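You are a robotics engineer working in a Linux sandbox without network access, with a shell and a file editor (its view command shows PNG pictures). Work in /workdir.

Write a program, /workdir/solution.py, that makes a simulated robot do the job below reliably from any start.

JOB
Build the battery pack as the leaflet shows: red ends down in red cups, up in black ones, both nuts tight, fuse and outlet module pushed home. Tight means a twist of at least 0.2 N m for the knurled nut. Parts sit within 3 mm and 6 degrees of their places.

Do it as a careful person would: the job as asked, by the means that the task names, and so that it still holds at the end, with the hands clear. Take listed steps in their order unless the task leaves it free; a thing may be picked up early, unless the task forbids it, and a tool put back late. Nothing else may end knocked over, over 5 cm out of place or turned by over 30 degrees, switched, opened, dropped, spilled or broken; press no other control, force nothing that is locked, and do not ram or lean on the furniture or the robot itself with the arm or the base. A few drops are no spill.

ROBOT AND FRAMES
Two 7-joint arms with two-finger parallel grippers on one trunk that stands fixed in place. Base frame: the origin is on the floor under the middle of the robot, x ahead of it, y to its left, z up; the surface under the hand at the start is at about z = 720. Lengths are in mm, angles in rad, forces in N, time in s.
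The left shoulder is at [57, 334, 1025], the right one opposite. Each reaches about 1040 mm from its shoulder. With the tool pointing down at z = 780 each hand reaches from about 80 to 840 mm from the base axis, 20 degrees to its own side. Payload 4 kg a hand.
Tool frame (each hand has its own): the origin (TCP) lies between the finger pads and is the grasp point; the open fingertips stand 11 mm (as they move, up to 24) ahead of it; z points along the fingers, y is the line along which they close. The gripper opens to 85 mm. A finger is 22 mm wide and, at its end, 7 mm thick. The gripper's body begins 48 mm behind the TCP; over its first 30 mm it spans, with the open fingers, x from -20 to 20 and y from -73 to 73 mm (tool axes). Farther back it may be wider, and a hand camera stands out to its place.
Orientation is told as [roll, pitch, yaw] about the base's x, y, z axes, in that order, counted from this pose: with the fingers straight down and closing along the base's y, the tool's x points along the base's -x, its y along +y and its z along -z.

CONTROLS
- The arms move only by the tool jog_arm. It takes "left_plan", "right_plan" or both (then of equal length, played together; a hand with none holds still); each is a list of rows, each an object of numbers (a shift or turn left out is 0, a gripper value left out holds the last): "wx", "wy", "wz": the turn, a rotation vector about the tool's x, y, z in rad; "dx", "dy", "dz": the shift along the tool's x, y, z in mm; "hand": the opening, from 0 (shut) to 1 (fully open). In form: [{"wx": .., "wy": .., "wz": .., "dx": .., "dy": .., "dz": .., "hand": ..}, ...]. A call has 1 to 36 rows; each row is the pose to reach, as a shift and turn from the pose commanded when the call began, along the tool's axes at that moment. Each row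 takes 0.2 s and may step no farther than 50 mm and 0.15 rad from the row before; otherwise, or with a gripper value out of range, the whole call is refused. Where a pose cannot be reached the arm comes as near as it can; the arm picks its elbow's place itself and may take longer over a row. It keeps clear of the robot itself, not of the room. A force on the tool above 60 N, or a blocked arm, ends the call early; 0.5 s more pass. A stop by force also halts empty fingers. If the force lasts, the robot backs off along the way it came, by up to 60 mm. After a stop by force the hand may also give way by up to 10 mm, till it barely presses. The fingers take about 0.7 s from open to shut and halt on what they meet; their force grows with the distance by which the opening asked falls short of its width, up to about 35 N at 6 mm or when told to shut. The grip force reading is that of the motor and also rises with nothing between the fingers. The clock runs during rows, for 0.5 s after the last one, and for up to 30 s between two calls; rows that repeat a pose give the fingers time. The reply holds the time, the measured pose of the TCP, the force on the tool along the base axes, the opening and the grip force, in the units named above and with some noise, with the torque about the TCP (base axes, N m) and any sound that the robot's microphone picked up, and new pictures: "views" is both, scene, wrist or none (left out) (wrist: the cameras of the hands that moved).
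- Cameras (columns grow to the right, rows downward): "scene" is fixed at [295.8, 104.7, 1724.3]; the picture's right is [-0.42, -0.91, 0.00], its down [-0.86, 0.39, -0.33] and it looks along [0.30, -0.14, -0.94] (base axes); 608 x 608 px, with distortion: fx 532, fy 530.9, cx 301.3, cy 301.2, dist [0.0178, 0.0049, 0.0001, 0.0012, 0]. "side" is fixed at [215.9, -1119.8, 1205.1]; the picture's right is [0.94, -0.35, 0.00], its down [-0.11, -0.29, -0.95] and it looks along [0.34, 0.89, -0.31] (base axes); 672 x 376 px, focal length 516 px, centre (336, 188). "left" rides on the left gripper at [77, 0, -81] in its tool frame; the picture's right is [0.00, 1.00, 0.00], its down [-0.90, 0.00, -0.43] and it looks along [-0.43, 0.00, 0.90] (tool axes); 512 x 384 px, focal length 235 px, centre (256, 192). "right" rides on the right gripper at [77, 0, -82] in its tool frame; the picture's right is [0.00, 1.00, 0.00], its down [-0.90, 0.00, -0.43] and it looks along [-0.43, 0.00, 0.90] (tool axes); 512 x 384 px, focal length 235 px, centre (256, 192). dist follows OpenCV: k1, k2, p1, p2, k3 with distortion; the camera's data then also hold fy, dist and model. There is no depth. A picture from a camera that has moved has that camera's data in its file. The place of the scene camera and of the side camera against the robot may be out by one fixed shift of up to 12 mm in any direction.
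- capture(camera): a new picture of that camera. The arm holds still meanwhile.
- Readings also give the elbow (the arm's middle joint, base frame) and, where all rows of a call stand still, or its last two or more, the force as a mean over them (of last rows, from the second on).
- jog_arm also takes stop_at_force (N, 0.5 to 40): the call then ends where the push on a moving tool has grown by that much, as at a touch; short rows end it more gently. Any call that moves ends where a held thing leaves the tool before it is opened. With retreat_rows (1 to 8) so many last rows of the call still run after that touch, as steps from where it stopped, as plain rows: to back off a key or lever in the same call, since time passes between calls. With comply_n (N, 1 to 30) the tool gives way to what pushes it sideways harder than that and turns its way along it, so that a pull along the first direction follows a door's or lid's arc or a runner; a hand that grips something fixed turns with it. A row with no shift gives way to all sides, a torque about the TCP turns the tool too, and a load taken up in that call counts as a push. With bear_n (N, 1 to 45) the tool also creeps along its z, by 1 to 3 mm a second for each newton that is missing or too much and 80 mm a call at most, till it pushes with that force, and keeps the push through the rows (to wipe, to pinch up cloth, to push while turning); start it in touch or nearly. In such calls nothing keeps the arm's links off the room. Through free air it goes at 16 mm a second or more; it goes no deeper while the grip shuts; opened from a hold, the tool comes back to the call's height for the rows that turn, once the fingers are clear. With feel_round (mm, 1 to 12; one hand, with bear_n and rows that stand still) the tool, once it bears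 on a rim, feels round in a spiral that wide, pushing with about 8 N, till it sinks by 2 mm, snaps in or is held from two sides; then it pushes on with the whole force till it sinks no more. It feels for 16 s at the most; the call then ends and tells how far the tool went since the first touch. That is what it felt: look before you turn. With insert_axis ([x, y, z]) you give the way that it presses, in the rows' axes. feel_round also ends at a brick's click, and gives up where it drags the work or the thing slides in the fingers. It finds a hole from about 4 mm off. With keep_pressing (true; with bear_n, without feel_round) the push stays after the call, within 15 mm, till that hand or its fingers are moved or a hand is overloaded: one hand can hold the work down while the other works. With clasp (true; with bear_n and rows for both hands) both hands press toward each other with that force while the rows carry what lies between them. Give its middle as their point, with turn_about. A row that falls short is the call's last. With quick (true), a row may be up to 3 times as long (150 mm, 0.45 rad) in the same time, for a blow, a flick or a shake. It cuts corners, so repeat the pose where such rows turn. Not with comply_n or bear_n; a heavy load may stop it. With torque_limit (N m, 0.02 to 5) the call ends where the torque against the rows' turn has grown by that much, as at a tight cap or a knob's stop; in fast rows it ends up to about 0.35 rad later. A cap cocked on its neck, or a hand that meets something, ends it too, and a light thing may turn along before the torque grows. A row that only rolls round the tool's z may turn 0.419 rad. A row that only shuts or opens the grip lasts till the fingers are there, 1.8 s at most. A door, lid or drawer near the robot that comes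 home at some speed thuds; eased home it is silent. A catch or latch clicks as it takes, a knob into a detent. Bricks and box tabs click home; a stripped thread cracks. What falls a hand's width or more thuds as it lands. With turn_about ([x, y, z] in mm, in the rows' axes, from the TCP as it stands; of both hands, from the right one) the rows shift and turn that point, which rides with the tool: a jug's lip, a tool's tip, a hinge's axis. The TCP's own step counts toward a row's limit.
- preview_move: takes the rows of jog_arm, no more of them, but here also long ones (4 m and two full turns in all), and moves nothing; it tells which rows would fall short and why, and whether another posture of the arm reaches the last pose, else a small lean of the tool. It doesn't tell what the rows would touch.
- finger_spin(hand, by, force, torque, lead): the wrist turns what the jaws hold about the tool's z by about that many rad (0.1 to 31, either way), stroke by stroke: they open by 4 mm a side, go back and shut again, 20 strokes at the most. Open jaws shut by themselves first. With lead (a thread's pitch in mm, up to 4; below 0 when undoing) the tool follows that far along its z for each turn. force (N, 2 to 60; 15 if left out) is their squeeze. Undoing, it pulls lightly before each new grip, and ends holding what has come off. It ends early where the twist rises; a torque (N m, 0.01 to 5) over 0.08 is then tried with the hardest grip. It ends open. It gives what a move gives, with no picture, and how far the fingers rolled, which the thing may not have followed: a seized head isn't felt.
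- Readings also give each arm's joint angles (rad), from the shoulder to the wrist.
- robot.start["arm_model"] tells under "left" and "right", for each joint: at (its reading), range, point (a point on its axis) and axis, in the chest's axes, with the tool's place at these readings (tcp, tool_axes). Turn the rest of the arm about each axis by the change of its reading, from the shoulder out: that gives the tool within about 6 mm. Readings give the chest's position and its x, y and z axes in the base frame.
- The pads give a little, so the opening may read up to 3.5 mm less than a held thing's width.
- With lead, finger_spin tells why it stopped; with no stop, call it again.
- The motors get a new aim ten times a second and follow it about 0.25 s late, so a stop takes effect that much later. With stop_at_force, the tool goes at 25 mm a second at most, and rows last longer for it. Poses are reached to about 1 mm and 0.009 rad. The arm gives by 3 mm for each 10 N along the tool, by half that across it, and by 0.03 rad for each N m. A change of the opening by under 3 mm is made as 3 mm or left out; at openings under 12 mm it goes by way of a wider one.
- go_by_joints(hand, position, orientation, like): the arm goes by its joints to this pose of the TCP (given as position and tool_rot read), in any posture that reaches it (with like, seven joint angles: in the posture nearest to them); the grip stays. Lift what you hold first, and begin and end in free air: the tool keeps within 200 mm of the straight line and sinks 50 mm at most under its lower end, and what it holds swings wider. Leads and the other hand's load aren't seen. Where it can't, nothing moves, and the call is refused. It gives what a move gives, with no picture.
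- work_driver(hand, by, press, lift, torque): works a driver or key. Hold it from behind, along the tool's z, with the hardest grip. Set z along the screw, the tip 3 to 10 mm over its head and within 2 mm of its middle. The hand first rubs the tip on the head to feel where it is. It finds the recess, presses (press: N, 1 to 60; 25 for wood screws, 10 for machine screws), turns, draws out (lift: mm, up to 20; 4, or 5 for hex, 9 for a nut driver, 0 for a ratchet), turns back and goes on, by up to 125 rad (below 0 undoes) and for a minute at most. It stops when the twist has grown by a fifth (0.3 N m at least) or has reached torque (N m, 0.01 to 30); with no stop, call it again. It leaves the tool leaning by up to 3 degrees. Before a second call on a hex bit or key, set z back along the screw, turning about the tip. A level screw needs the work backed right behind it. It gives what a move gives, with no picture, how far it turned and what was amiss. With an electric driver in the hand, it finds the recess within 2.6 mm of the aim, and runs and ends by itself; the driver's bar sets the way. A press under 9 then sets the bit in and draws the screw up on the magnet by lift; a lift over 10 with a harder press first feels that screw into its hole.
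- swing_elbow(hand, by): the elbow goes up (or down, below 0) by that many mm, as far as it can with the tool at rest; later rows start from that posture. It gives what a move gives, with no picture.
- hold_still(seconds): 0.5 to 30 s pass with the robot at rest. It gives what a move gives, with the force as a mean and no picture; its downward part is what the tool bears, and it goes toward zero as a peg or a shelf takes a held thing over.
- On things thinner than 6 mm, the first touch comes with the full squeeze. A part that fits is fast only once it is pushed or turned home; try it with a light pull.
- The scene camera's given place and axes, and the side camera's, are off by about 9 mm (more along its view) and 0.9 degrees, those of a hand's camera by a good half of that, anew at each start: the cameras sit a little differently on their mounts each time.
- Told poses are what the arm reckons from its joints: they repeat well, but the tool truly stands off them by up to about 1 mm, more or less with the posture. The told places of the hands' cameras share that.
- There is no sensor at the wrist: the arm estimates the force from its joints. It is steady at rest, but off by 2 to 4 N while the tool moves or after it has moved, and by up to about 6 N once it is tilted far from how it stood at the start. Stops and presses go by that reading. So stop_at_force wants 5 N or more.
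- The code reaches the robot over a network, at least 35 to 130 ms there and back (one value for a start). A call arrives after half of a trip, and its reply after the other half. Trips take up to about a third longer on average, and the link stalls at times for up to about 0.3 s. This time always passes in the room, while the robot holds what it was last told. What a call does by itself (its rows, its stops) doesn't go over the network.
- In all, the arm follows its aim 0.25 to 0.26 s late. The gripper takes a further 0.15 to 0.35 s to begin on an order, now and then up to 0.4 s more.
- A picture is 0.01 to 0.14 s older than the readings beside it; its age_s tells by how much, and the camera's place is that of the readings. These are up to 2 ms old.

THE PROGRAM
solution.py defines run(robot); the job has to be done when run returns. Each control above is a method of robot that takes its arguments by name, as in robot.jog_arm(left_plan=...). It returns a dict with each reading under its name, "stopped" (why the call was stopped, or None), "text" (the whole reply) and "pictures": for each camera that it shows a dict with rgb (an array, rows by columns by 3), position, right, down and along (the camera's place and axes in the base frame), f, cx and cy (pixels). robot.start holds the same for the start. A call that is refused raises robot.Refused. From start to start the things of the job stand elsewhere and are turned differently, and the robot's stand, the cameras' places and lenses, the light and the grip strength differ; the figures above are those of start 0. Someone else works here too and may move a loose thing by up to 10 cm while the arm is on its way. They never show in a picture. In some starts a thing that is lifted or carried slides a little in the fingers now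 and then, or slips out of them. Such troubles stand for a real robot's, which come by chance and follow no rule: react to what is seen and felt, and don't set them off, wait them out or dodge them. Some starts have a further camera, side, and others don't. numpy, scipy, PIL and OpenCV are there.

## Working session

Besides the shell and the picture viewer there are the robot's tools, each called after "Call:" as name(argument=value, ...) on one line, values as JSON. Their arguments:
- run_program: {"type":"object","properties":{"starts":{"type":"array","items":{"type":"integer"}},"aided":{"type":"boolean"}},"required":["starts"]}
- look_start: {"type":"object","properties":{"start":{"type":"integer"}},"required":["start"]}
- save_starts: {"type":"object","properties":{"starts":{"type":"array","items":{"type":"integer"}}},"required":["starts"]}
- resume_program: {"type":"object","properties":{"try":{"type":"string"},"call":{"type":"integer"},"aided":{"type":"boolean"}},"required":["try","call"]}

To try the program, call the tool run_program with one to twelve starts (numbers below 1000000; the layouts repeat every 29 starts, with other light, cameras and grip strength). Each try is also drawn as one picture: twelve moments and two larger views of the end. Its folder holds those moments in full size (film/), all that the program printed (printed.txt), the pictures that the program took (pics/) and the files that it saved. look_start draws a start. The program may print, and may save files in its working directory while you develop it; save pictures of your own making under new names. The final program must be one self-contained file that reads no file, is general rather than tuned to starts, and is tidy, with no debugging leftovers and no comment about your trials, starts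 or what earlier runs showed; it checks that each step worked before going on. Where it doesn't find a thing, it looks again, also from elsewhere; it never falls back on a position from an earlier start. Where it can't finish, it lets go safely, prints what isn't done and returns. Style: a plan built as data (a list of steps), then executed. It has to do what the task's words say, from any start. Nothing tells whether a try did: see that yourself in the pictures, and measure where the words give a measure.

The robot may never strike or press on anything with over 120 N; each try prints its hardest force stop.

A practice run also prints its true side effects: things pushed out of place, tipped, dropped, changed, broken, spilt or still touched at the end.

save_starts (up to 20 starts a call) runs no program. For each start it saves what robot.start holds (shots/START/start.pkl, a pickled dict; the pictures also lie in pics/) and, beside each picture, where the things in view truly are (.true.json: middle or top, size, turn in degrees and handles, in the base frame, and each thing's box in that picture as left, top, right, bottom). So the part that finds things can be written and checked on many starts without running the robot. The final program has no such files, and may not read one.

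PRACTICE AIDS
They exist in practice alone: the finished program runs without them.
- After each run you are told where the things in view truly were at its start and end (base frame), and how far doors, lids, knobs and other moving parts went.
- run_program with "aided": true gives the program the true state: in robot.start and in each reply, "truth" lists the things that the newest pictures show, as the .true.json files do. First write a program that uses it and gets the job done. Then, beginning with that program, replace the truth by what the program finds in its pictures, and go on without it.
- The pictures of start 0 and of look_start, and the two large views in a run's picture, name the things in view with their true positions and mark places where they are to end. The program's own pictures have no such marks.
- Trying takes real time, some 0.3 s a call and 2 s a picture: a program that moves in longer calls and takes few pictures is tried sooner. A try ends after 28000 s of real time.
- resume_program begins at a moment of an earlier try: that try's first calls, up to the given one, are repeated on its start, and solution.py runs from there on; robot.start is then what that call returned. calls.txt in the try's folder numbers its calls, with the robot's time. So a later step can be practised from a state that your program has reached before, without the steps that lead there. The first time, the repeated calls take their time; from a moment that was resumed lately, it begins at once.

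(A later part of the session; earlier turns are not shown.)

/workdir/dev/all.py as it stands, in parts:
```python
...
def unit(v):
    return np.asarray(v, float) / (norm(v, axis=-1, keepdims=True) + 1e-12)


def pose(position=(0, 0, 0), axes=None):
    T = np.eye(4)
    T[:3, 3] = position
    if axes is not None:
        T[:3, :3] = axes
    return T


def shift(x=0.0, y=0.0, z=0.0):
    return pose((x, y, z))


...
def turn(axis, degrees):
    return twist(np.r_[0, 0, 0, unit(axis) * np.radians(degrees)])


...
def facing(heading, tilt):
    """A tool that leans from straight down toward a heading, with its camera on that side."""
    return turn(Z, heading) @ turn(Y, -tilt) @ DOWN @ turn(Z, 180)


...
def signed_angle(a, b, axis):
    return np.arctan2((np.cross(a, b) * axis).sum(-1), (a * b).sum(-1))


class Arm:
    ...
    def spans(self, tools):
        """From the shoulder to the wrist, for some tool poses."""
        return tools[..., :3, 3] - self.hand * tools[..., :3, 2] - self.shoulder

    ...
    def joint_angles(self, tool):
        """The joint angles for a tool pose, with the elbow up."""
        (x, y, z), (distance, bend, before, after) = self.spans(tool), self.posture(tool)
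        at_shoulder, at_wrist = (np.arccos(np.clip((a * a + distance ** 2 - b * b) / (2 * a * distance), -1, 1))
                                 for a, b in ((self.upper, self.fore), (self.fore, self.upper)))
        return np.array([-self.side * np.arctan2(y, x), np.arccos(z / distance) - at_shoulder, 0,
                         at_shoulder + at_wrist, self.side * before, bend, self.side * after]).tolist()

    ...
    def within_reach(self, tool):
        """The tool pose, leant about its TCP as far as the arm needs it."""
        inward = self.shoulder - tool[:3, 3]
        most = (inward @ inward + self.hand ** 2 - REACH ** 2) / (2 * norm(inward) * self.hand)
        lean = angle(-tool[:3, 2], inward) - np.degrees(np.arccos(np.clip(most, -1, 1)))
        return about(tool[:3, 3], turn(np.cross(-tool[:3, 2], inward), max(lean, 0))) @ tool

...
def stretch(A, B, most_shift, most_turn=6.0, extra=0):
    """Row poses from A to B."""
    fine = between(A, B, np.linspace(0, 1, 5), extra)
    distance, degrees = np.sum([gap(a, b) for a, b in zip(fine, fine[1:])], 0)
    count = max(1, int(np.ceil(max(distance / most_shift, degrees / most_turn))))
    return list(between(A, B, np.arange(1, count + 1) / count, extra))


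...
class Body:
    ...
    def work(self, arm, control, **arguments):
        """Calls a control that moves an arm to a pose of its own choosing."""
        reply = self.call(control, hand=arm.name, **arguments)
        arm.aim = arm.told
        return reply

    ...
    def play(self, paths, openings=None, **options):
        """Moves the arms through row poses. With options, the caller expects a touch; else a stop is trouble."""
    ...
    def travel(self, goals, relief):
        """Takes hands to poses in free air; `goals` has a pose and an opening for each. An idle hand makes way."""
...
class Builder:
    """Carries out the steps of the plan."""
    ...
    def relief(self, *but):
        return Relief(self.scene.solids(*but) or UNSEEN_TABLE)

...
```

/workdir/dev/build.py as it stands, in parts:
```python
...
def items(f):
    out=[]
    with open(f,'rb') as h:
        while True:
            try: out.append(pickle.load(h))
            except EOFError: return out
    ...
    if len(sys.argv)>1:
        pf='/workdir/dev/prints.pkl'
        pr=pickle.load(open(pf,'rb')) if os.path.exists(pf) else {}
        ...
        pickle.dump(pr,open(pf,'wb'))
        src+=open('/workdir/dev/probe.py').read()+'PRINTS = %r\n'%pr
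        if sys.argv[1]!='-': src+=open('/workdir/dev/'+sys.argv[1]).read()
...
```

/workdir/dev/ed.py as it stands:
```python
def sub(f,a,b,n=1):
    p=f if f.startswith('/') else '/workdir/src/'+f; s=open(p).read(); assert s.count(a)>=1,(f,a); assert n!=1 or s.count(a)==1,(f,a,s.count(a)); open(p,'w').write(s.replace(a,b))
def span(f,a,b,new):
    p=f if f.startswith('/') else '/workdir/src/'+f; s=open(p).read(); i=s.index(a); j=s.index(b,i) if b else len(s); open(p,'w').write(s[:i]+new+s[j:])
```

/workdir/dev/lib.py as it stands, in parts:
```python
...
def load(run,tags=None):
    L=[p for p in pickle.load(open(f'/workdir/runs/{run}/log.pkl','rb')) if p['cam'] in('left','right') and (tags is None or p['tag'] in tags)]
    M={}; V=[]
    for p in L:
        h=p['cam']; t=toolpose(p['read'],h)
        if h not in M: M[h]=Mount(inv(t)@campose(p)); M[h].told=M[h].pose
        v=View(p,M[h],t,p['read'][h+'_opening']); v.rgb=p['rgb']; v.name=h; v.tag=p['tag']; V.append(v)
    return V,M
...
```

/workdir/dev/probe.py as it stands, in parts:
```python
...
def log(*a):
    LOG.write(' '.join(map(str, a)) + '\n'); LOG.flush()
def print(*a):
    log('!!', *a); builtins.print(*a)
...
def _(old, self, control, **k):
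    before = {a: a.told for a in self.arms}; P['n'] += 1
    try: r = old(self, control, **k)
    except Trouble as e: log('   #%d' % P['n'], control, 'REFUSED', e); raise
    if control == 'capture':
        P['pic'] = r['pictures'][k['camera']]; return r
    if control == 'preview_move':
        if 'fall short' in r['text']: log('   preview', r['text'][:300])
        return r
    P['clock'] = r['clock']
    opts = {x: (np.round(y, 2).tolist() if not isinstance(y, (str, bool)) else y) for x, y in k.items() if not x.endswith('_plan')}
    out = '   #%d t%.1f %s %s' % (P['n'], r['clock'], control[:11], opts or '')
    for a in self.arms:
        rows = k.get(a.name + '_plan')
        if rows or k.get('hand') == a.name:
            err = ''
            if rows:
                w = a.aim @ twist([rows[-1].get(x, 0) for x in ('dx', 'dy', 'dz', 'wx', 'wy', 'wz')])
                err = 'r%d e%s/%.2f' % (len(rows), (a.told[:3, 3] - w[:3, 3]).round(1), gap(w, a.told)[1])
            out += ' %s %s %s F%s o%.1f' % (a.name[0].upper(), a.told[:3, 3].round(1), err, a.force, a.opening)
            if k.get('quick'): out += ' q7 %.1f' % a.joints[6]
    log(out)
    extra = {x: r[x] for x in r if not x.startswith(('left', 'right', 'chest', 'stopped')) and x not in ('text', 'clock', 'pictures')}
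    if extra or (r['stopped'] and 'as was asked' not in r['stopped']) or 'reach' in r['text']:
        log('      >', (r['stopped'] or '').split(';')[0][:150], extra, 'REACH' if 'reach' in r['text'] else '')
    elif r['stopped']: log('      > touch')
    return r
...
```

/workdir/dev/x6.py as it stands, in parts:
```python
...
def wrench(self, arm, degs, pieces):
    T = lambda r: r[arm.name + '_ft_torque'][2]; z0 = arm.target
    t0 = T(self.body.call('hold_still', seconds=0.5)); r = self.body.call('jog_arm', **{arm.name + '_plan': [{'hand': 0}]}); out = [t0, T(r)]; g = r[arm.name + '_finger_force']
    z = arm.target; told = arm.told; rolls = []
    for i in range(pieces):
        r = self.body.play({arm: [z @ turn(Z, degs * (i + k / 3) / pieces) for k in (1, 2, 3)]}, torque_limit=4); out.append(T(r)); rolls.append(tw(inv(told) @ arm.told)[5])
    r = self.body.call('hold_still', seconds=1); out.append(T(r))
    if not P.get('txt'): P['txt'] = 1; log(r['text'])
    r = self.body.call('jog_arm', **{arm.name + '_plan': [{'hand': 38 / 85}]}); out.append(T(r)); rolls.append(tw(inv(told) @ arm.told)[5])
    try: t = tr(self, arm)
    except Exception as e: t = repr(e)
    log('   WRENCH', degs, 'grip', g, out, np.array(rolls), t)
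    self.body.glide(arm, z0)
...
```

View /workdir/runs/015_start49/film.png

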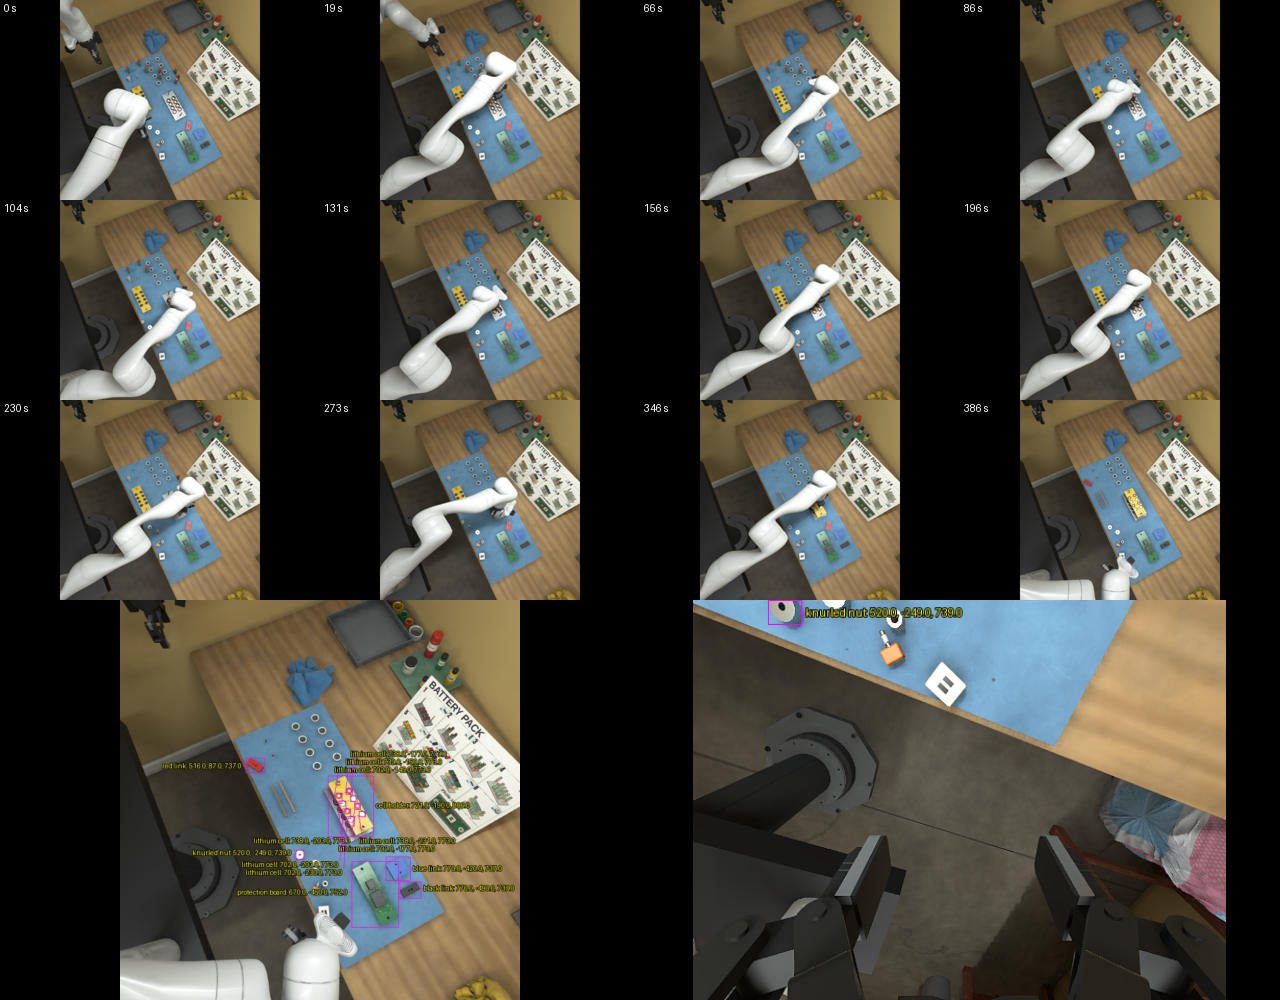

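View /workdir/runs/015_start50/film.png

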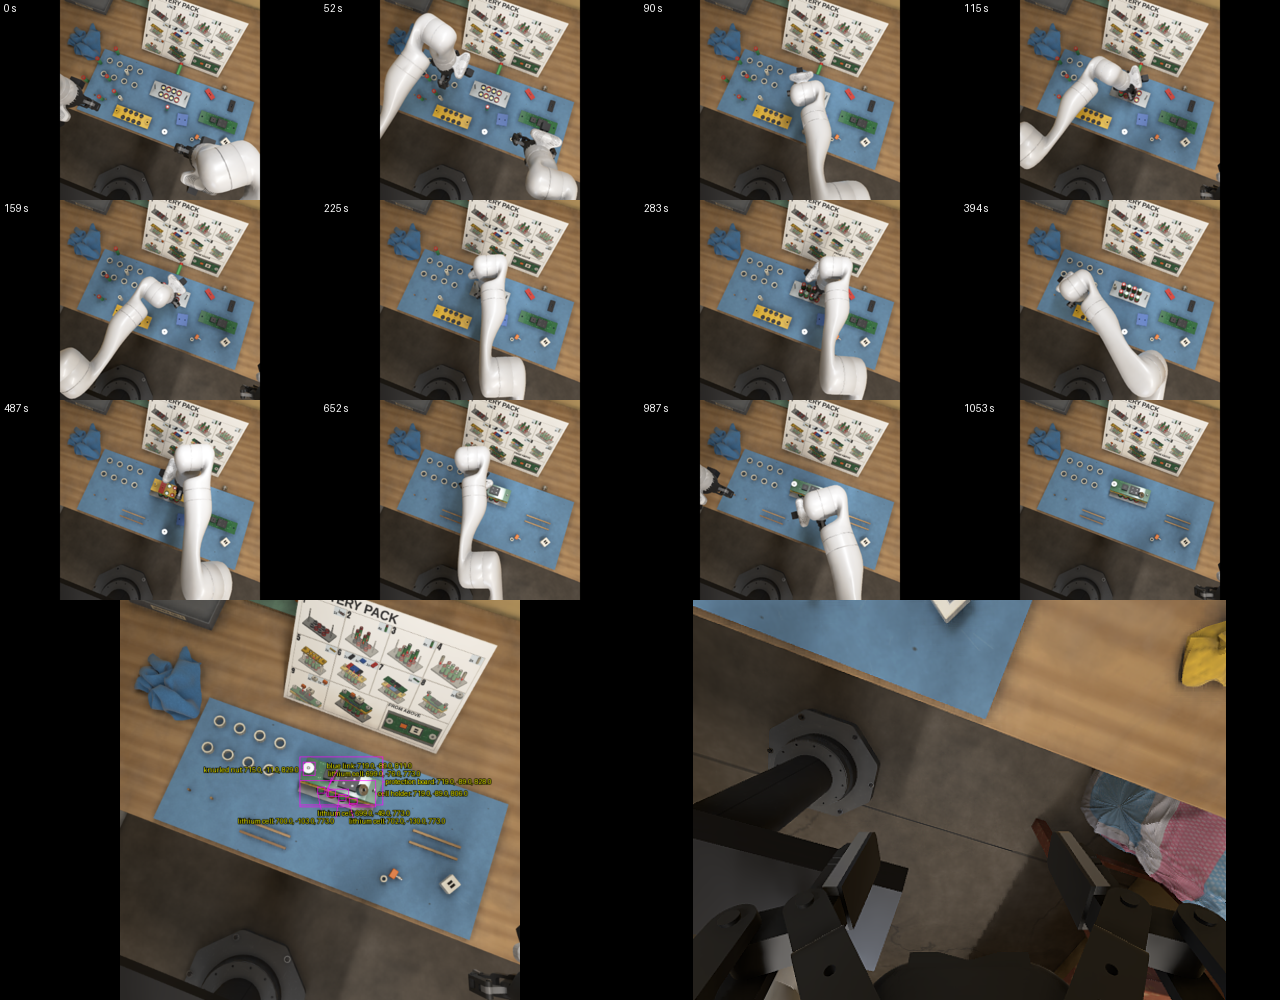

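```bash
cd /workdir; ls runs/015_start49 | head -20; ls runs/015_start49/film | head -30; tail -n 16 runs/015_start49/calls.txt | cut -c1-200; ls shots/20/pics; python - <<'E'
import cv2,glob,numpy as np
f=sorted(glob.glob('/workdir/runs/015_start49/film/*'))
print(f[-3:])
a=cv2.imread('/workdir/shots/20/pics/000_scene.png'); print(a.shape)
ims=[cv2.resize(cv2.imread(p),None,fx=600/cv2.imread(p).shape[0],fy=600/cv2.imread(p).shape[0]) for p in sorted(glob.glob('/workdir/shots/20/pics/000_*.png')) if 'right' not in p]
cv2.imwrite('/workdir/v/s.png',np.hstack(ims))
E
```

```text
calls.txt
film
film.png
g013.jpg
g014.jpg
g015.jpg
g016.jpg
g017.jpg
g018.jpg
g019.jpg
g020.jpg
g021.jpg
g022.jpg
g023.jpg
g024.jpg
g025.jpg
g026.jpg
g027.jpg
g028.jpg
g029.jpg
00_0s.png
01_19s.png
02_66s.png
03_86s.png
04_104s.png
05_131s.png
06_156s.png
07_196s.png
08_230s.png
09_273s.png
10_346s.png
11_386s.png
263 363.7 s jog_arm
264 363.8 s preview_move
265 366.5 s jog_arm
266 367.7 s jog_arm
267 367.8 s preview_move
268 369.9 s jog_arm
269 370.0 s preview_move
270 371.7 s jog_arm
271 371.8 s preview_move
272 373.5 s jog_arm
273 373.6 s preview_move
274 375.6 s jog_arm
275 380.8 s jog_arm
276 382.0 s jog_arm
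277 382.1 s preview_move
278 385.9 s jog_arm
000_left.json
000_left.png
000_left.true.json
000_right.json
000_right.png
000_right.true.json
000_scene.json
000_scene.png
000_scene.true.json
000_side.json
000_side.png
000_side.true.json
['/workdir/runs/015_start49/film/09_273s.png', '/workdir/runs/015_start49/film/10_346s.png', '/workdir/runs/015_start49/film/11_386s.png']
(608, 608, 3)
```

View /workdir/v/s.png

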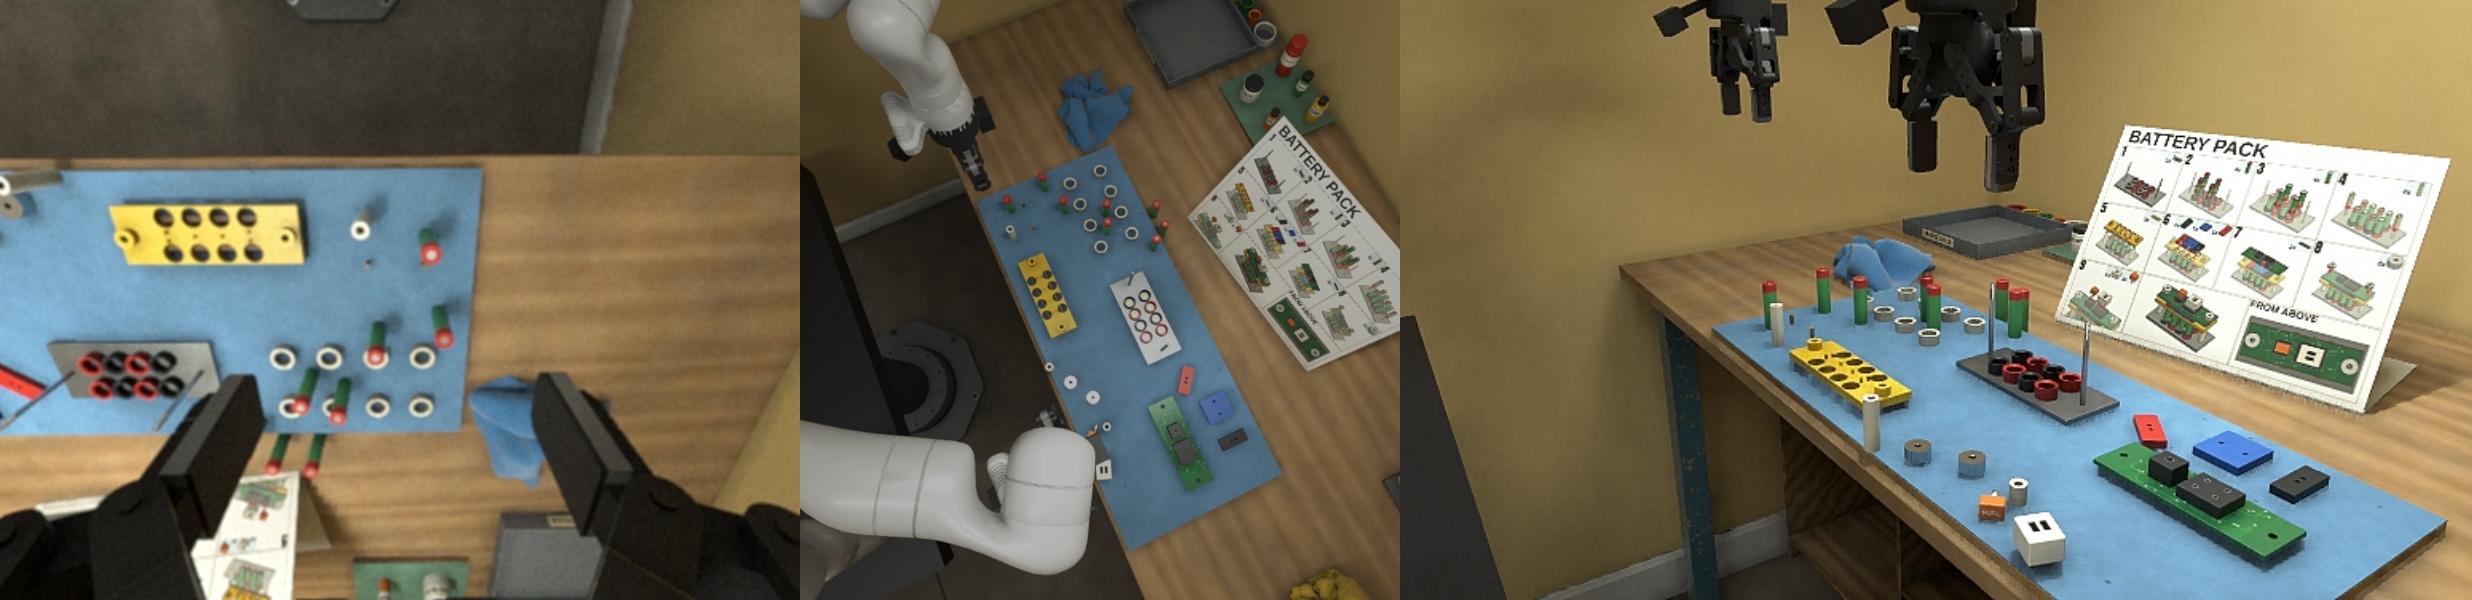

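```bash
cd /workdir; python - <<'E'
import json,numpy as np,cv2
j=json.load(open('shots/20/pics/000_scene.json')); print(j)
def ray(j,u,v):
    p=cv2.undistortPoints(np.array([[[u,v]]],float),np.array([[j['f'],0,j['cx']],[0,j.get('fy',j['f']),j['cy']],[0,0,1]]),np.array(j.get('dist',[0]*5),float))[0,0]
    return np.array(j['right'])*p[0]+np.array(j['down'])*p[1]+np.array(j['along'])
for u,v,z in ((150,42,720),(260,0,720),(40,243,0),(170,190,0),(36,232,90)):
    d=ray(j,u,v); o=np.array(j['position']); print(u,v,(o+d*(z-o[2])/d[2]).round())
E
cat > /tmp/e.py <<'E'
import sys; sys.path.insert(0,'/workdir/dev')
from ed import *
sub('/workdir/dev/probe.py',"""            if k.get('quick'): out += ' q7 %.1f' % a.joints[6]
""","""            if k.get('quick') or control != 'jog_arm': out += ' q7 %.1f E%s' % (a.joints[6], np.round(r[a.name + '_elbow']).astype(int))
""")
E
python /tmp/e.py
cat > dev/x7.py <<'E'
def experiment(s, robot):
    b = Builder(robot); body = b.body; L, R = body.arms
    log(robot.start['left_elbow'], robot.start['left_joint angles'], robot.start['right_elbow'], L.told[:3, 3])
    L.aim, R.aim = L.told, R.told
    goal = pose((586.7, 93.3, 926)) @ facing(-75, 72)
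    def walk(goal, name):
        log(name)
        for p in stretch(L.target, goal, 40, 8):
            r = body.play({L: [L.within_reach(p)]}); log('      ', r['left_elbow'], np.round(r['left_joint angles'], 2), np.round(L.joint_angles(L.told), 2))
            if r['left_elbow'][1] > 640: return
    walk(goal, 'exam')
    r = body.work(L, 'swing_elbow', by=200); log(r['text'][:600]); log('      ', r['left_elbow'], np.round(r['left_joint angles'], 2))
    walk(goal, 'exam')
    walk(L.rest, 'rest')
    r = body.work(L, 'swing_elbow', by=200); log('      ', r['left_elbow'], np.round(r['left_joint angles'], 2))
    walk(goal, 'exam')
E
python - <<'E'
import sys; sys.path.insert(0,'/workdir/dev')
from build import items
print([s['n'] for s in items('/workdir/runs/015_start49/states.pkl') if s][-8:])
E
python dev/build.py x7.py 015_start49 263
```

```text
{'position': [550.9, -311.5, 1746.3], 'right': [0.907, -0.4211, 0.0], 'down': [-0.4125, -0.8884, -0.2014], 'along': [0.0848, 0.1826, -0.9795], 'f': 488.9, 'cx': 301.3, 'cy': 301.2, 'fy': 487.9, 'dist': [0.0178, 0.0049, 0.0001, 0.0012, 0], 'model': 'radial', 'age_s': 0.077}
150 42 [578. 607. 720.]
260 0 [864. 603. 720.]
40 243 [-87. 625.   0.]
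170 190 [430. 619.   0.]
36 232 [-54. 621.  90.]
[245, 254, 254, 259, 263, 266, 268, 270]
```

Call:
resume_program(try="015_start49", call=263)

```text
start 49: the program ran to its end; ended at 370 s after 6 calls; force stops 0; side effects: bp link red is still touched; picture: runs/016_start49/film.png
truly, at the start (base frame, mm): lithium cell middle [844.0, 16.0, 752.0], turned -59.0 degrees; lithium cell middle [745.0, 59.0, 764.0], turned 8.0 degrees; lithium cell middle [729.0, 20.0, 764.0], turned 66.0 degrees; lithium cell middle [806.0, -57.0, 764.0], turned -178.0 degrees; lithium cell middle [645.0, 173.0, 764.0], turned 55.0 degrees; lithium cell middle [556.0, 157.0, 764.0], turned -174.0 degrees; lithium cell middle [665.0, 104.0, 764.0], turned 48.0 degrees; lithium cell middle [840.0, -32.0, 752.0], turned -88.0 degrees; spacer sleeve middle [536.0, 94.0, 760.0], turned 119.0 degrees; spacer sleeve middle [495.0, -206.0, 760.0], turned -34.0 degrees; cell holder middle [550.0, -60.0, 750.0], turned -90.0 degrees; red link middle [738.0, -345.0, 737.0], turned -39.0 degrees; blue link middle [770.0, -420.0, 737.0], turned -90.0 degrees; black link middle [770.0, -490.0, 737.0], turned -90.0 degrees; protection board middle [670.0, -450.0, 752.0], turned -90.0 degrees; knurled nut middle [520.0, -249.0, 739.0], turned -114.0 degrees
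truly, at the end (base frame, mm): lithium cell middle [738.0, -231.0, 773.0], turned 72.0 degrees; lithium cell middle [702.0, -149.0, 773.0], turned -23.0 degrees; lithium cell middle [739.0, -150.0, 773.0], turned 113.0 degrees; lithium cell middle [738.0, -203.0, 773.0], turned -148.0 degrees; lithium cell middle [702.0, -177.0, 773.0], turned 4.0 degrees; lithium cell middle [738.0, -177.0, 773.0], turned -156.0 degrees; lithium cell middle [702.0, -203.0, 773.0], turned -14.0 degrees; lithium cell middle [702.0, -230.0, 773.0], turned -17.0 degrees; spacer sleeve middle [720.0, -268.0, 769.0], turned 130.0 degrees; spacer sleeve middle [721.0, -113.0, 769.0], turned 25.0 degrees; cell holder middle [721.0, -190.0, 806.0], turned -90.0 degrees; red link middle [720.0, -149.0, 887.0], turned 90.0 degrees; blue link middle [770.0, -420.0, 737.0], turned -90.0 degrees; black link middle [770.0, -490.0, 737.0], turned -90.0 degrees; protection board middle [670.0, -450.0, 752.0], turned -90.0 degrees; knurled nut middle [520.0, -249.0, 739.0], turned -114.0 degrees
Traceback (most recent call last):
  File "solution.py", line 2313, in run
    try: experiment(s, robot)
         ~~~~~~~~~~^^^^^^^^^^
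  File "solution.py", line 2351, in experiment
    walk(goal, 'exam')
    ~~~~^^^^^^^^^^^^^^
  File "solution.py", line 2349, in walk
    r = body.play({L: [L.within_reach(p)]}); log('      ', r['left_elbow'], np.round(r['left_joint angles'], 2), np.round(L.joint_angles(L.told), 2))
  File "solution.py", line 1436, in play
    raise Trouble(reply["stopped"])
<run_path>.Trouble: stopped in row 1 (left hand): the arm was blocked (upper arm on something outside); the commanded pose is now the measured one

END t370 calls 269
```

```bash
cd /workdir; cut -c1-220 runs/016_start49/log.txt | head -30; python - <<'E'
import pickle,glob
for s in range(29):
    st=pickle.load(open(f'/workdir/shots/{s}/start.pkl','rb')); print(s,st['left_position'],st['left_elbow'],st['right_elbow'])
print(st['arm_model']['left'])
E
```

```text
start None True
[156.8, 491.0, 1401.0] [-0.986, 0.475, -0.939, 1.676, 0.405, 1.203, 0.298] [428.0, -258.2, 1217.0] [449.8 469.5 980.5]
exam
   #264 t364.6 jog_arm  L [460.9 438.  976.4] r1 e[-0.3 -0.1  0.4]/0.19 F[-0.5 -0.2 -1.5] o30.0
       [160.9, 502.9, 1395.2] [-1.    0.51 -0.99  1.68  0.35  1.17  0.37] [-0.34  0.33  0.    1.7  -0.11  1.12  0.82]
   #265 t365.4 jog_arm  L [472.3 406.9 971.5] r1 e[-0.3  0.1  0.1]/0.30 F[ 0.3 -1.8 -1.2] o30.0
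       [167.1, 519.1, 1385.0] [-1.02  0.56 -1.04  1.68  0.3   1.13  0.45] [-0.34  0.35  0.    1.71 -0.23  1.12  0.95]
   #266 t366.1 jog_arm  L [484.5 375.5 966.9] r1 e[0.5 0.  0. ]/0.25 F[-1.6 -0.2  0.3] o30.0
       [174.1, 539.0, 1372.1] [-1.03  0.61 -1.11  1.7   0.27  1.07  0.49] [-0.33  0.36  0.    1.73 -0.35  1.1   1.09]
   #267 t366.9 jog_arm  L [496.  344.3 962.6] r1 e[0.6 0.2 0.3]/0.34 F[-1.6 -0.5  2.4] o30.0
       [184.0, 556.9, 1357.0] [-1.04  0.68 -1.16  1.72  0.24  1.    0.56] [-0.33  0.39  0.    1.75 -0.48  1.08  1.23]
   #268 t367.7 jog_arm  L [506.3 313.1 958.4] r1 e[-0.5  0.4  0.6]/0.26 F[0.3 0.9 1.5] o30.0
       [195.1, 577.1, 1338.0] [-1.04  0.75 -1.2   1.75  0.22  0.93  0.63] [-0.32  0.42  0.    1.77 -0.61  1.07  1.4 ]
   #269 t369.5 jog_arm  L [517.7 284.7 960.3] r1 e[-0.6  3.3  7. ]/2.20 F[ 0.4 -1.6  2.2] o30.0
      > stopped in row 1 (left hand): the arm was blocked (upper arm on something outside) {'the left upper arm leant on something, up to 67 N': '', 'hardest press of base, trunk or arm so far': '66 N', 'stops so far': 1
Traceback (most recent call last):
  File "solution.py", line 2313, in run
    try: experiment(s, robot)
         ~~~~~~~~~~^^^^^^^^^^
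  File "solution.py", line 2351, in experiment
    walk(goal, 'exam')
    ~~~~^^^^^^^^^^^^^^
  File "solution.py", line 2349, in walk
    r = body.play({L: [L.within_reach(p)]}); log('      ', r['left_elbow'], np.round(r['left_joint angles'], 2), np.round(L.joint_angles(L.told), 2))
  File "solution.py", line 1436, in play
    raise Trouble(reply["stopped"])
<run_path>.Trouble: stopped in row 1 (left hand): the arm was blocked (upper arm on something outside); the commanded pose is now the measured one

END t370 calls 269
0 [465.7, 280.4, 1018.7] [205.9, 442.9, 1403.0] [263.0, -421.9, 1382.0]
1 [427.4, 170.8, 1061.4] [172.1, 346.0, 1430.1] [227.0, -419.0, 1401.0]
2 [512.2, 318.7, 1010.7] [237.9, 459.1, 1383.8] [292.7, -357.0, 1374.1]
3 [532.6, 107.5, 990.2] [294.7, 299.0, 1373.0] [259.9, -500.0, 1353.9]
4 [519.9, 157.8, 1030.8] [257.0, 320.9, 1397.0] [261.9, -477.2, 1364.2]
5 [490.5, 233.6, 978.2] [262.1, 427.9, 1381.1] [293.0, -467.9, 1347.0]
6 [443.2, 119.3, 1055.6] [206.0, 318.0, 1419.1] [267.0, -225.0, 1375.9]
7 [449.8, 306.1, 1078.2] [199.0, 497.1, 1385.0] [255.0, -380.8, 1394.0]
8 [508.9, 275.7, 987.2] [279.9, 486.0, 1348.1] [179.1, -357.9, 1426.9]
9 [521.9, 152.0, 1017.1] [278.1, 340.9, 1385.2] [257.0, -498.2, 1356.0]
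10 [509.1, 343.5, 1003.6] [242.9, 187.0, 1376.1] [296.2, -299.1, 1372.0]
11 [438.2, 139.6, 1078.7] [181.0, 317.0, 1428.2] [238.9, -431.0, 1392.0]
12 [540.1, 317.9, 974.9] [265.1, 440.1, 1376.0] [267.1, -371.1, 1389.1]
13 [494.6, 224.6, 1023.1] [221.2, 358.1, 1412.8] [280.9, -369.0, 1380.9]
14 [508.1, 192.5, 1029.2] [265.9, 388.0, 1387.0] [186.2, -353.1, 1425.9]
15 [477.8, 257.9, 1027.5] [199.9, 380.1, 1418.1] [288.2, -326.1, 1378.0]
16 [533.2, 105.2, 973.6] [299.0, 297.1, 1368.8] [259.0, -501.1, 1354.2]
17 [556.5, 289.2, 983.0] [282.9, 424.1, 1368.9] [274.9, -363.9, 1385.0]
18 [489.3, 236.2, 1040.3] [261.2, 452.0, 1374.0] [265.0, -373.1, 1389.0]
19 [482.7, 250.3, 1035.5] [228.2, 424.8, 1398.8] [258.9, -434.3, 1380.8]
20 [528.3, 126.9, 1028.0] [296.1, 335.0, 1374.0] [214.0, -203.0, 1394.8]
21 [500.8, 210.2, 1012.3] [256.0, 394.0, 1391.9] [248.9, -394.9, 1395.1]
22 [424.7, 175.0, 1071.7] [166.0, 347.1, 1432.1] [249.1, -498.9, 1361.0]
23 [497.7, 218.4, 1041.7] [219.0, 349.9, 1414.0] [268.9, -388.9, 1385.1]
24 [499.8, 302.3, 1005.3] [234.8, 458.1, 1386.0] [272.0, -366.9, 1386.0]
25 [549.4, 301.1, 975.1] [269.0, 405.8, 1382.0] [289.0, -407.9, 1369.2]
26 [481.6, 251.7, 990.6] [243.9, 436.8, 1388.0] [193.1, -350.8, 1424.0]
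27 [431.7, 159.4, 1074.3] [179.0, 340.9, 1428.1] [234.9, -457.0, 1385.9]
28 [489.5, 236.0, 990.4] [230.1, 378.0, 1407.2] [278.1, -381.2, 1381.1]
{'at': [-0.23981, 0.44174, -0.66549, 1.58109, 0.28414, 1.21649, 2.6632], 'range': [[-3.05433, 3.05433], [-2.19911, 2.19911], [-3.05433, 3.05433], [0.03491, 2.53073], [-3.05433, 3.05433], [-2.04204, 2.04204], [-3.05433, 3.05433]], 'point': [[60.0, 330.0, -128.4], [58.7, 335.2, 0.0], [144.6, 362.8, 190.2], [229.7, 378.4, 382.1], [401.0, 282.7, 311.7], [489.2, 236.8, 275.1], [489.3, 236.4, 107.6]], 'axis': [[0.0, 0.0, -1.0], [-0.2375, 0.9714, 0.0], [0.4152, 0.1015, 0.904], [0.3553, 0.8967, -0.2639], [0.8331, -0.4318, -0.3456], [0.4599, 0.888, -0.0009], [0.0008, -0.0014, -1.0]], 'slides': [False, False, False, False, False, False, False], 'tcp': [489.4, 236.2, -34.4], 'tool_axes': [[-1.0, -0.0004, -0.0008], [-0.0004, 1.0, -0.0014], [0.0008, -0.0014, -1.0]]}
```

```bash
cd /workdir; cat > dev/x7.py <<'E'
def experiment(s, robot):
    b = Builder(robot); body = b.body; L, R = body.arms
    def swivel(r):
        out = unit(L.spans(L.told)); up = unit(Z - out * out[2]); e = np.array(r['left_elbow']) - L.shoulder
        return round(float(np.degrees(signed_angle(up, e - out * (e @ out), -out))))
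    def show(r, tag=''): log('=', tag, 'E', np.round(r['left_elbow']), 'sw', swivel(r), 'W', (L.spans(L.told) + L.shoulder).round(), np.round(r['left_joint angles'], 2))
    def walk(goal, name, n=3):
        path = [L.within_reach(p) for p in stretch(L.target, goal, 40, 8)]
        for part in np.array_split(np.array(path), n):
            r = body.play({L: list(part)}); show(r, name)
            if r['left_elbow'][1] > 720: return
    def swing(by): r = body.work(L, 'swing_elbow', by=by); show(r, 'swing %d t%.1f %s' % (by, r['clock'], r['stopped']))
    exam = pose((586.7, 93.3, 926)) @ facing(-75, 72)
    body.travel({R: (R.rest, None)}, b.relief())
    walk(L.rest, 'rest', 1); walk(exam, 'exam'); show(body.work(L, 'hold_still', seconds=1) if 0 else body.play({L: [L.aim] * 10}), 'still')
    swing(300); show(body.play({L: [L.aim] * 10}), 'still'); walk(shift(0, -30) @ exam, 'nudge', 1); walk(exam, 'nudge', 1)
    walk(L.rest, 'rest'); swing(300); walk(exam, 'exam')
    walk(shift(0, -190) @ exam, 'shifted', 2)
    walk(shift(0, -190) @ L.rest, 'shifted rest', 2)
    walk(shift(0, -190) @ exam, 'shifted', 3)
    walk(shift(600, 150, 900) @ facing(0, 0), 'pick', 2)
    walk(pose((589, 38, 902)) @ facing(-90, 90) @ turn(Z, 64), 'pass', 3)
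    walk(L.rest, 'rest'); 
    walk(pose((589, 38, 902)) @ facing(-90, 90), 'pass', 3)
    walk(shift(600, 150, 900) @ facing(180, 0), 'pick180', 3)
    walk(pose((520, 138, 902)) @ facing(-90, 90) @ turn(Z, -90), 'pass', 3)
    walk(L.rest, 'rest'); 
E
python dev/build.py x7.py
```

```text
(no output)
```

Call:
run_program(starts=[13])

```text
start 13: the program ran to its end; ended at 78 s after 41 calls; force stops 0; side effects: none; picture: runs/017_start13/film.png
truly, at the start (base frame, mm): lithium cell middle [741.0, 205.0, 764.0], turned -135.0 degrees; lithium cell middle [640.0, 385.0, 764.0], turned 58.0 degrees; lithium cell middle [806.0, 359.0, 764.0], turned -36.0 degrees; lithium cell middle [638.0, 147.0, 764.0], turned 141.0 degrees; lithium cell middle [577.0, 256.0, 764.0], turned -91.0 degrees; lithium cell middle [866.0, 311.0, 729.0], turned 88.0 degrees; lithium cell middle [729.0, 397.0, 764.0], turned 144.0 degrees; lithium cell middle [871.0, -25.0, 752.0], turned 23.0 degrees; spacer sleeve middle [532.0, 263.0, 760.0], turned 90.0 degrees; spacer sleeve middle [651.0, 282.0, 760.0], turned 113.0 degrees; cell holder middle [550.0, 140.0, 750.0], turned -90.0 degrees; red link middle [770.0, -150.0, 737.0], turned -90.0 degrees; blue link middle [770.0, -220.0, 737.0], turned -90.0 degrees; black link middle [770.0, -290.0, 737.0], turned -90.0 degrees; protection board middle [670.0, -250.0, 752.0], turned -90.0 degrees; knurled nut middle [550.0, -20.0, 739.0], turned -90.0 degrees
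truly, at the end (base frame, mm): lithium cell middle [741.0, 205.0, 764.0], turned -135.0 degrees; lithium cell middle [640.0, 385.0, 764.0], turned 58.0 degrees; lithium cell middle [806.0, 359.0, 764.0], turned -36.0 degrees; lithium cell middle [638.0, 147.0, 764.0], turned 141.0 degrees; lithium cell middle [577.0, 256.0, 764.0], turned -91.0 degrees; lithium cell middle [866.0, 311.0, 729.0], turned 88.0 degrees; lithium cell middle [729.0, 397.0, 764.0], turned 144.0 degrees; lithium cell middle [871.0, -25.0, 752.0], turned 23.0 degrees; spacer sleeve middle [532.0, 263.0, 760.0], turned 90.0 degrees; spacer sleeve middle [651.0, 282.0, 760.0], turned 113.0 degrees; cell holder middle [550.0, 140.0, 750.0], turned -90.0 degrees; red link middle [770.0, -150.0, 737.0], turned -90.0 degrees; blue link middle [770.0, -220.0, 737.0], turned -90.0 degrees; black link middle [770.0, -290.0, 737.0], turned -90.0 degrees; protection board middle [670.0, -250.0, 752.0], turned -90.0 degrees; knurled nut middle [550.0, -20.0, 739.0], turned -90.0 degrees
olution.py", line 2366, in experiment
    walk(pose((520, 138, 902)) @ facing(-90, 90) @ turn(Z, -90), 'pass', 3)
    ~~~~^^^^^^^^^^^^^^^^^^^^^^^^^^^^^^^^^^^^^^^^^^^^^^^^^^^^^^^^^^^^^^^^^^^
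  File "solution.py", line 2350, in walk
    r = body.play({L: list(part)}); show(r, name)
  File "solution.py", line 1426, in play
    reply = self.call("jog_arm", **{arm.name + "_plan": plan[:count] for arm, plan in plans.items()}, **options)
  File "solution.py", line 2215, in <lambda>
    setattr(cls, name, lambda *a, **k: f(old, *a, **k))
                                       ~^^^^^^^^^^^^^^
  File "solution.py", line 2222, in _
    try: r = old(self, control, **k)
             ~~~^^^^^^^^^^^^^^^^^^^^
  File "solution.py", line 1396, in call
    raise Trouble(f"{control} was refused: {refusal}") from None
<run_path>.Trouble: jog_arm was refused: row 1 steps farther than a row can; nothing moved

END t78 calls 41
```

```bash
cd /workdir; grep "^=\|>\|Trouble" runs/017_start13/log.txt | cut -c1-200
```

```text
= rest E [ 184.  371. 1425.] sw -1 W [ 449.  471. 1290.] [-0.28  0.31  0.1   1.7  -0.04  1.13  0.73]
= exam E [ 205.  399. 1414.] sw 4 W [ 462.  465. 1245.] [-0.41  0.39 -0.11  1.75 -0.43  1.06  1.19]
= exam E [ 260.  452. 1374.] sw 14 W [ 480.  441. 1151.] [-0.52  0.6  -0.38  1.83 -0.85  0.9   1.79]
= exam E [ 353.  544. 1238.] sw 40 W [ 511.  378. 1022.] [-0.61  1.05 -0.82  1.82 -1.14  0.63  2.5 ]
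= still E [ 353.  545. 1237.] sw 40 W [ 511.  378. 1022.] [-0.61  1.05 -0.82  1.82 -1.14  0.62  2.51]
      >  {} REACH
= swing 300 t17.6 None E [ 370.  396. 1302.] sw 7 W [ 510.  378. 1022.] [-0.19  0.85 -0.13  1.84 -1.52  1.14  2.66]
= still E [ 370.  396. 1302.] sw 7 W [ 510.  378. 1021.] [-0.19  0.85 -0.13  1.84 -1.52  1.14  2.66]
= nudge E [ 373.  381. 1302.] sw 8 W [ 510.  347. 1021.] [-0.14  0.86 -0.15  1.85 -1.58  1.09  2.67]
= nudge E [ 369.  397. 1302.] sw 7 W [ 511.  378. 1022.] [-0.2   0.85 -0.13  1.84 -1.52  1.13  2.66]
= rest E [ 278.  377. 1381.] sw -2 W [ 481.  442. 1151.] [-0.19  0.56  0.11  1.84 -1.07  1.1   1.96]
= rest E [ 225.  346. 1412.] sw -8 W [ 462.  467. 1245.] [-0.06  0.4   0.37  1.76 -0.62  1.16  1.38]
= rest E [ 206.  321. 1419.] sw -12 W [ 452.  469. 1290.] [ 0.1   0.35  0.61  1.71 -0.21  1.15  0.91]
      >  {} REACH
= swing 300 t28.3 None E [ 185.  370. 1425.] sw -1 W [ 452.  468. 1290.] [-0.27  0.32  0.1   1.7  -0.03  1.13  0.73]
= exam E [ 206.  397. 1414.] sw 4 W [ 465.  463. 1248.] [-0.4   0.39 -0.11  1.74 -0.42  1.07  1.18]
= exam E [ 259.  455. 1374.] sw 15 W [ 481.  441. 1152.] [-0.54  0.6  -0.4   1.83 -0.83  0.89  1.78]
= exam E [ 352.  555. 1227.] sw 43 W [ 510.  377. 1022.] [-0.64  1.08 -0.87  1.82 -1.09  0.58  2.47]
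= shifted E [ 405.  511. 1185.] sw 55 W [ 510.  264. 1022.] [-0.46  1.19 -1.05  1.81 -1.35  0.28  2.68]
= shifted E [ 435.  453. 1172.] sw 57 W [ 511.  188. 1020.] [-0.3   1.23 -1.08  1.75 -1.75  0.22  3.04]
= shifted rest E [ 234.  304. 1407.] sw 0 W [ 471.  267. 1203.] [ 0.18  0.43  0.04  1.85 -0.88  0.8   1.3 ]
= shifted rest E [ 169.  283. 1429.] sw -7 W [ 450.  280. 1289.] [ 0.46  0.28  0.43  1.78 -0.13  1.12  0.36]
= shifted E [ 201.  291. 1419.] sw -4 W [ 463.  275. 1246.] [ 0.31  0.35  0.24  1.81 -0.6   0.92  0.93]
= shifted E [ 288.  352. 1378.] sw 13 W [ 482.  250. 1152.] [-0.07  0.58 -0.37  1.85 -1.08  0.61  1.67]
= shifted E [ 444.  486. 1096.] sw 75 W [ 512.  188. 1022.] [-0.36  1.42 -1.34  1.74 -1.22 -0.07  2.66]
= pick E [ 301.  245. 1359.] sw -5 W [ 549.  201. 1171.] [ 0.36  0.65  0.17  1.57 -0.88  0.83  0.95]
= pick E [ 304.  154. 1319.] sw -25 W [ 599.  151. 1209.] [ 0.65  0.79  0.65  1.28 -0.47  1.22  0.01]
= pass E [ 335.  282. 1340.] sw -4 W [ 596.  273. 1165.] [ 0.19  0.72  0.16  1.44 -0.76  1.07  1.26]
= pass E [ 388.  406. 1277.] sw 15 W [ 591.  346. 1044.] [-0.21  0.93 -0.3   1.54 -1.04  1.05  2.61]
= pass E [392. 583. 971.] sw 84 W [591. 348. 903.] [-0.62  1.71 -1.34  1.47 -0.15  0.73  3.05]
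= rest E [ 309.  606. 1223.] sw 52 W [ 543.  450. 1082.] [-0.81  1.09 -1.06  1.64 -0.2   0.87  2.12]
= rest E [ 222.  499. 1375.] sw 24 W [ 496.  481. 1222.] [-0.78  0.6  -0.69  1.64 -0.17  1.11  1.37]
= rest E [ 170.  411. 1423.] sw 8 W [ 449.  471. 1290.] [-0.59  0.34 -0.33  1.69  0.12  1.13  0.58]
= pass E [ 226.  479. 1381.] sw 19 W [ 497.  480. 1222.] [-0.7   0.57 -0.57  1.65 -0.24  1.12  1.06]
= pass E [ 313.  570. 1260.] sw 41 W [ 542.  450. 1083.] [-0.74  0.99 -0.87  1.65 -0.44  0.92  1.57]
= pass E [ 403.  574. 1017.] sw 73 W [587. 347. 903.] [-0.6   1.6  -1.18  1.48 -0.45  0.77  2.16]
= pick180 E [ 383.  531. 1205.] sw 52 W [ 593.  338. 1072.] [-0.53  1.14 -1.03  1.51 -0.13  0.74  2.22]
= pick180 E [ 366.  437. 1293.] sw 39 W [ 597.  260. 1174.] [-0.31  0.89 -0.86  1.4   0.2   0.92  2.27]
= pick180 E [ 372.  345. 1306.] sw 32 W [ 600.  150. 1209.] [-0.02  0.85 -0.71  1.24  0.55  1.24  2.46]
      >  {} REACH
= pass E [443. 490. 954.] sw 133 W [ 573.  301. 1169.] [-0.36  1.75 -2.33  1.52  1.57  1.85  3.06]
  File "solution.py", line 2215, in <lambda>
    raise Trouble(f"{control} was refused: {refusal}") from None
<run_path>.Trouble: jog_arm was refused: row 1 steps farther than a row can; nothing moved
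```

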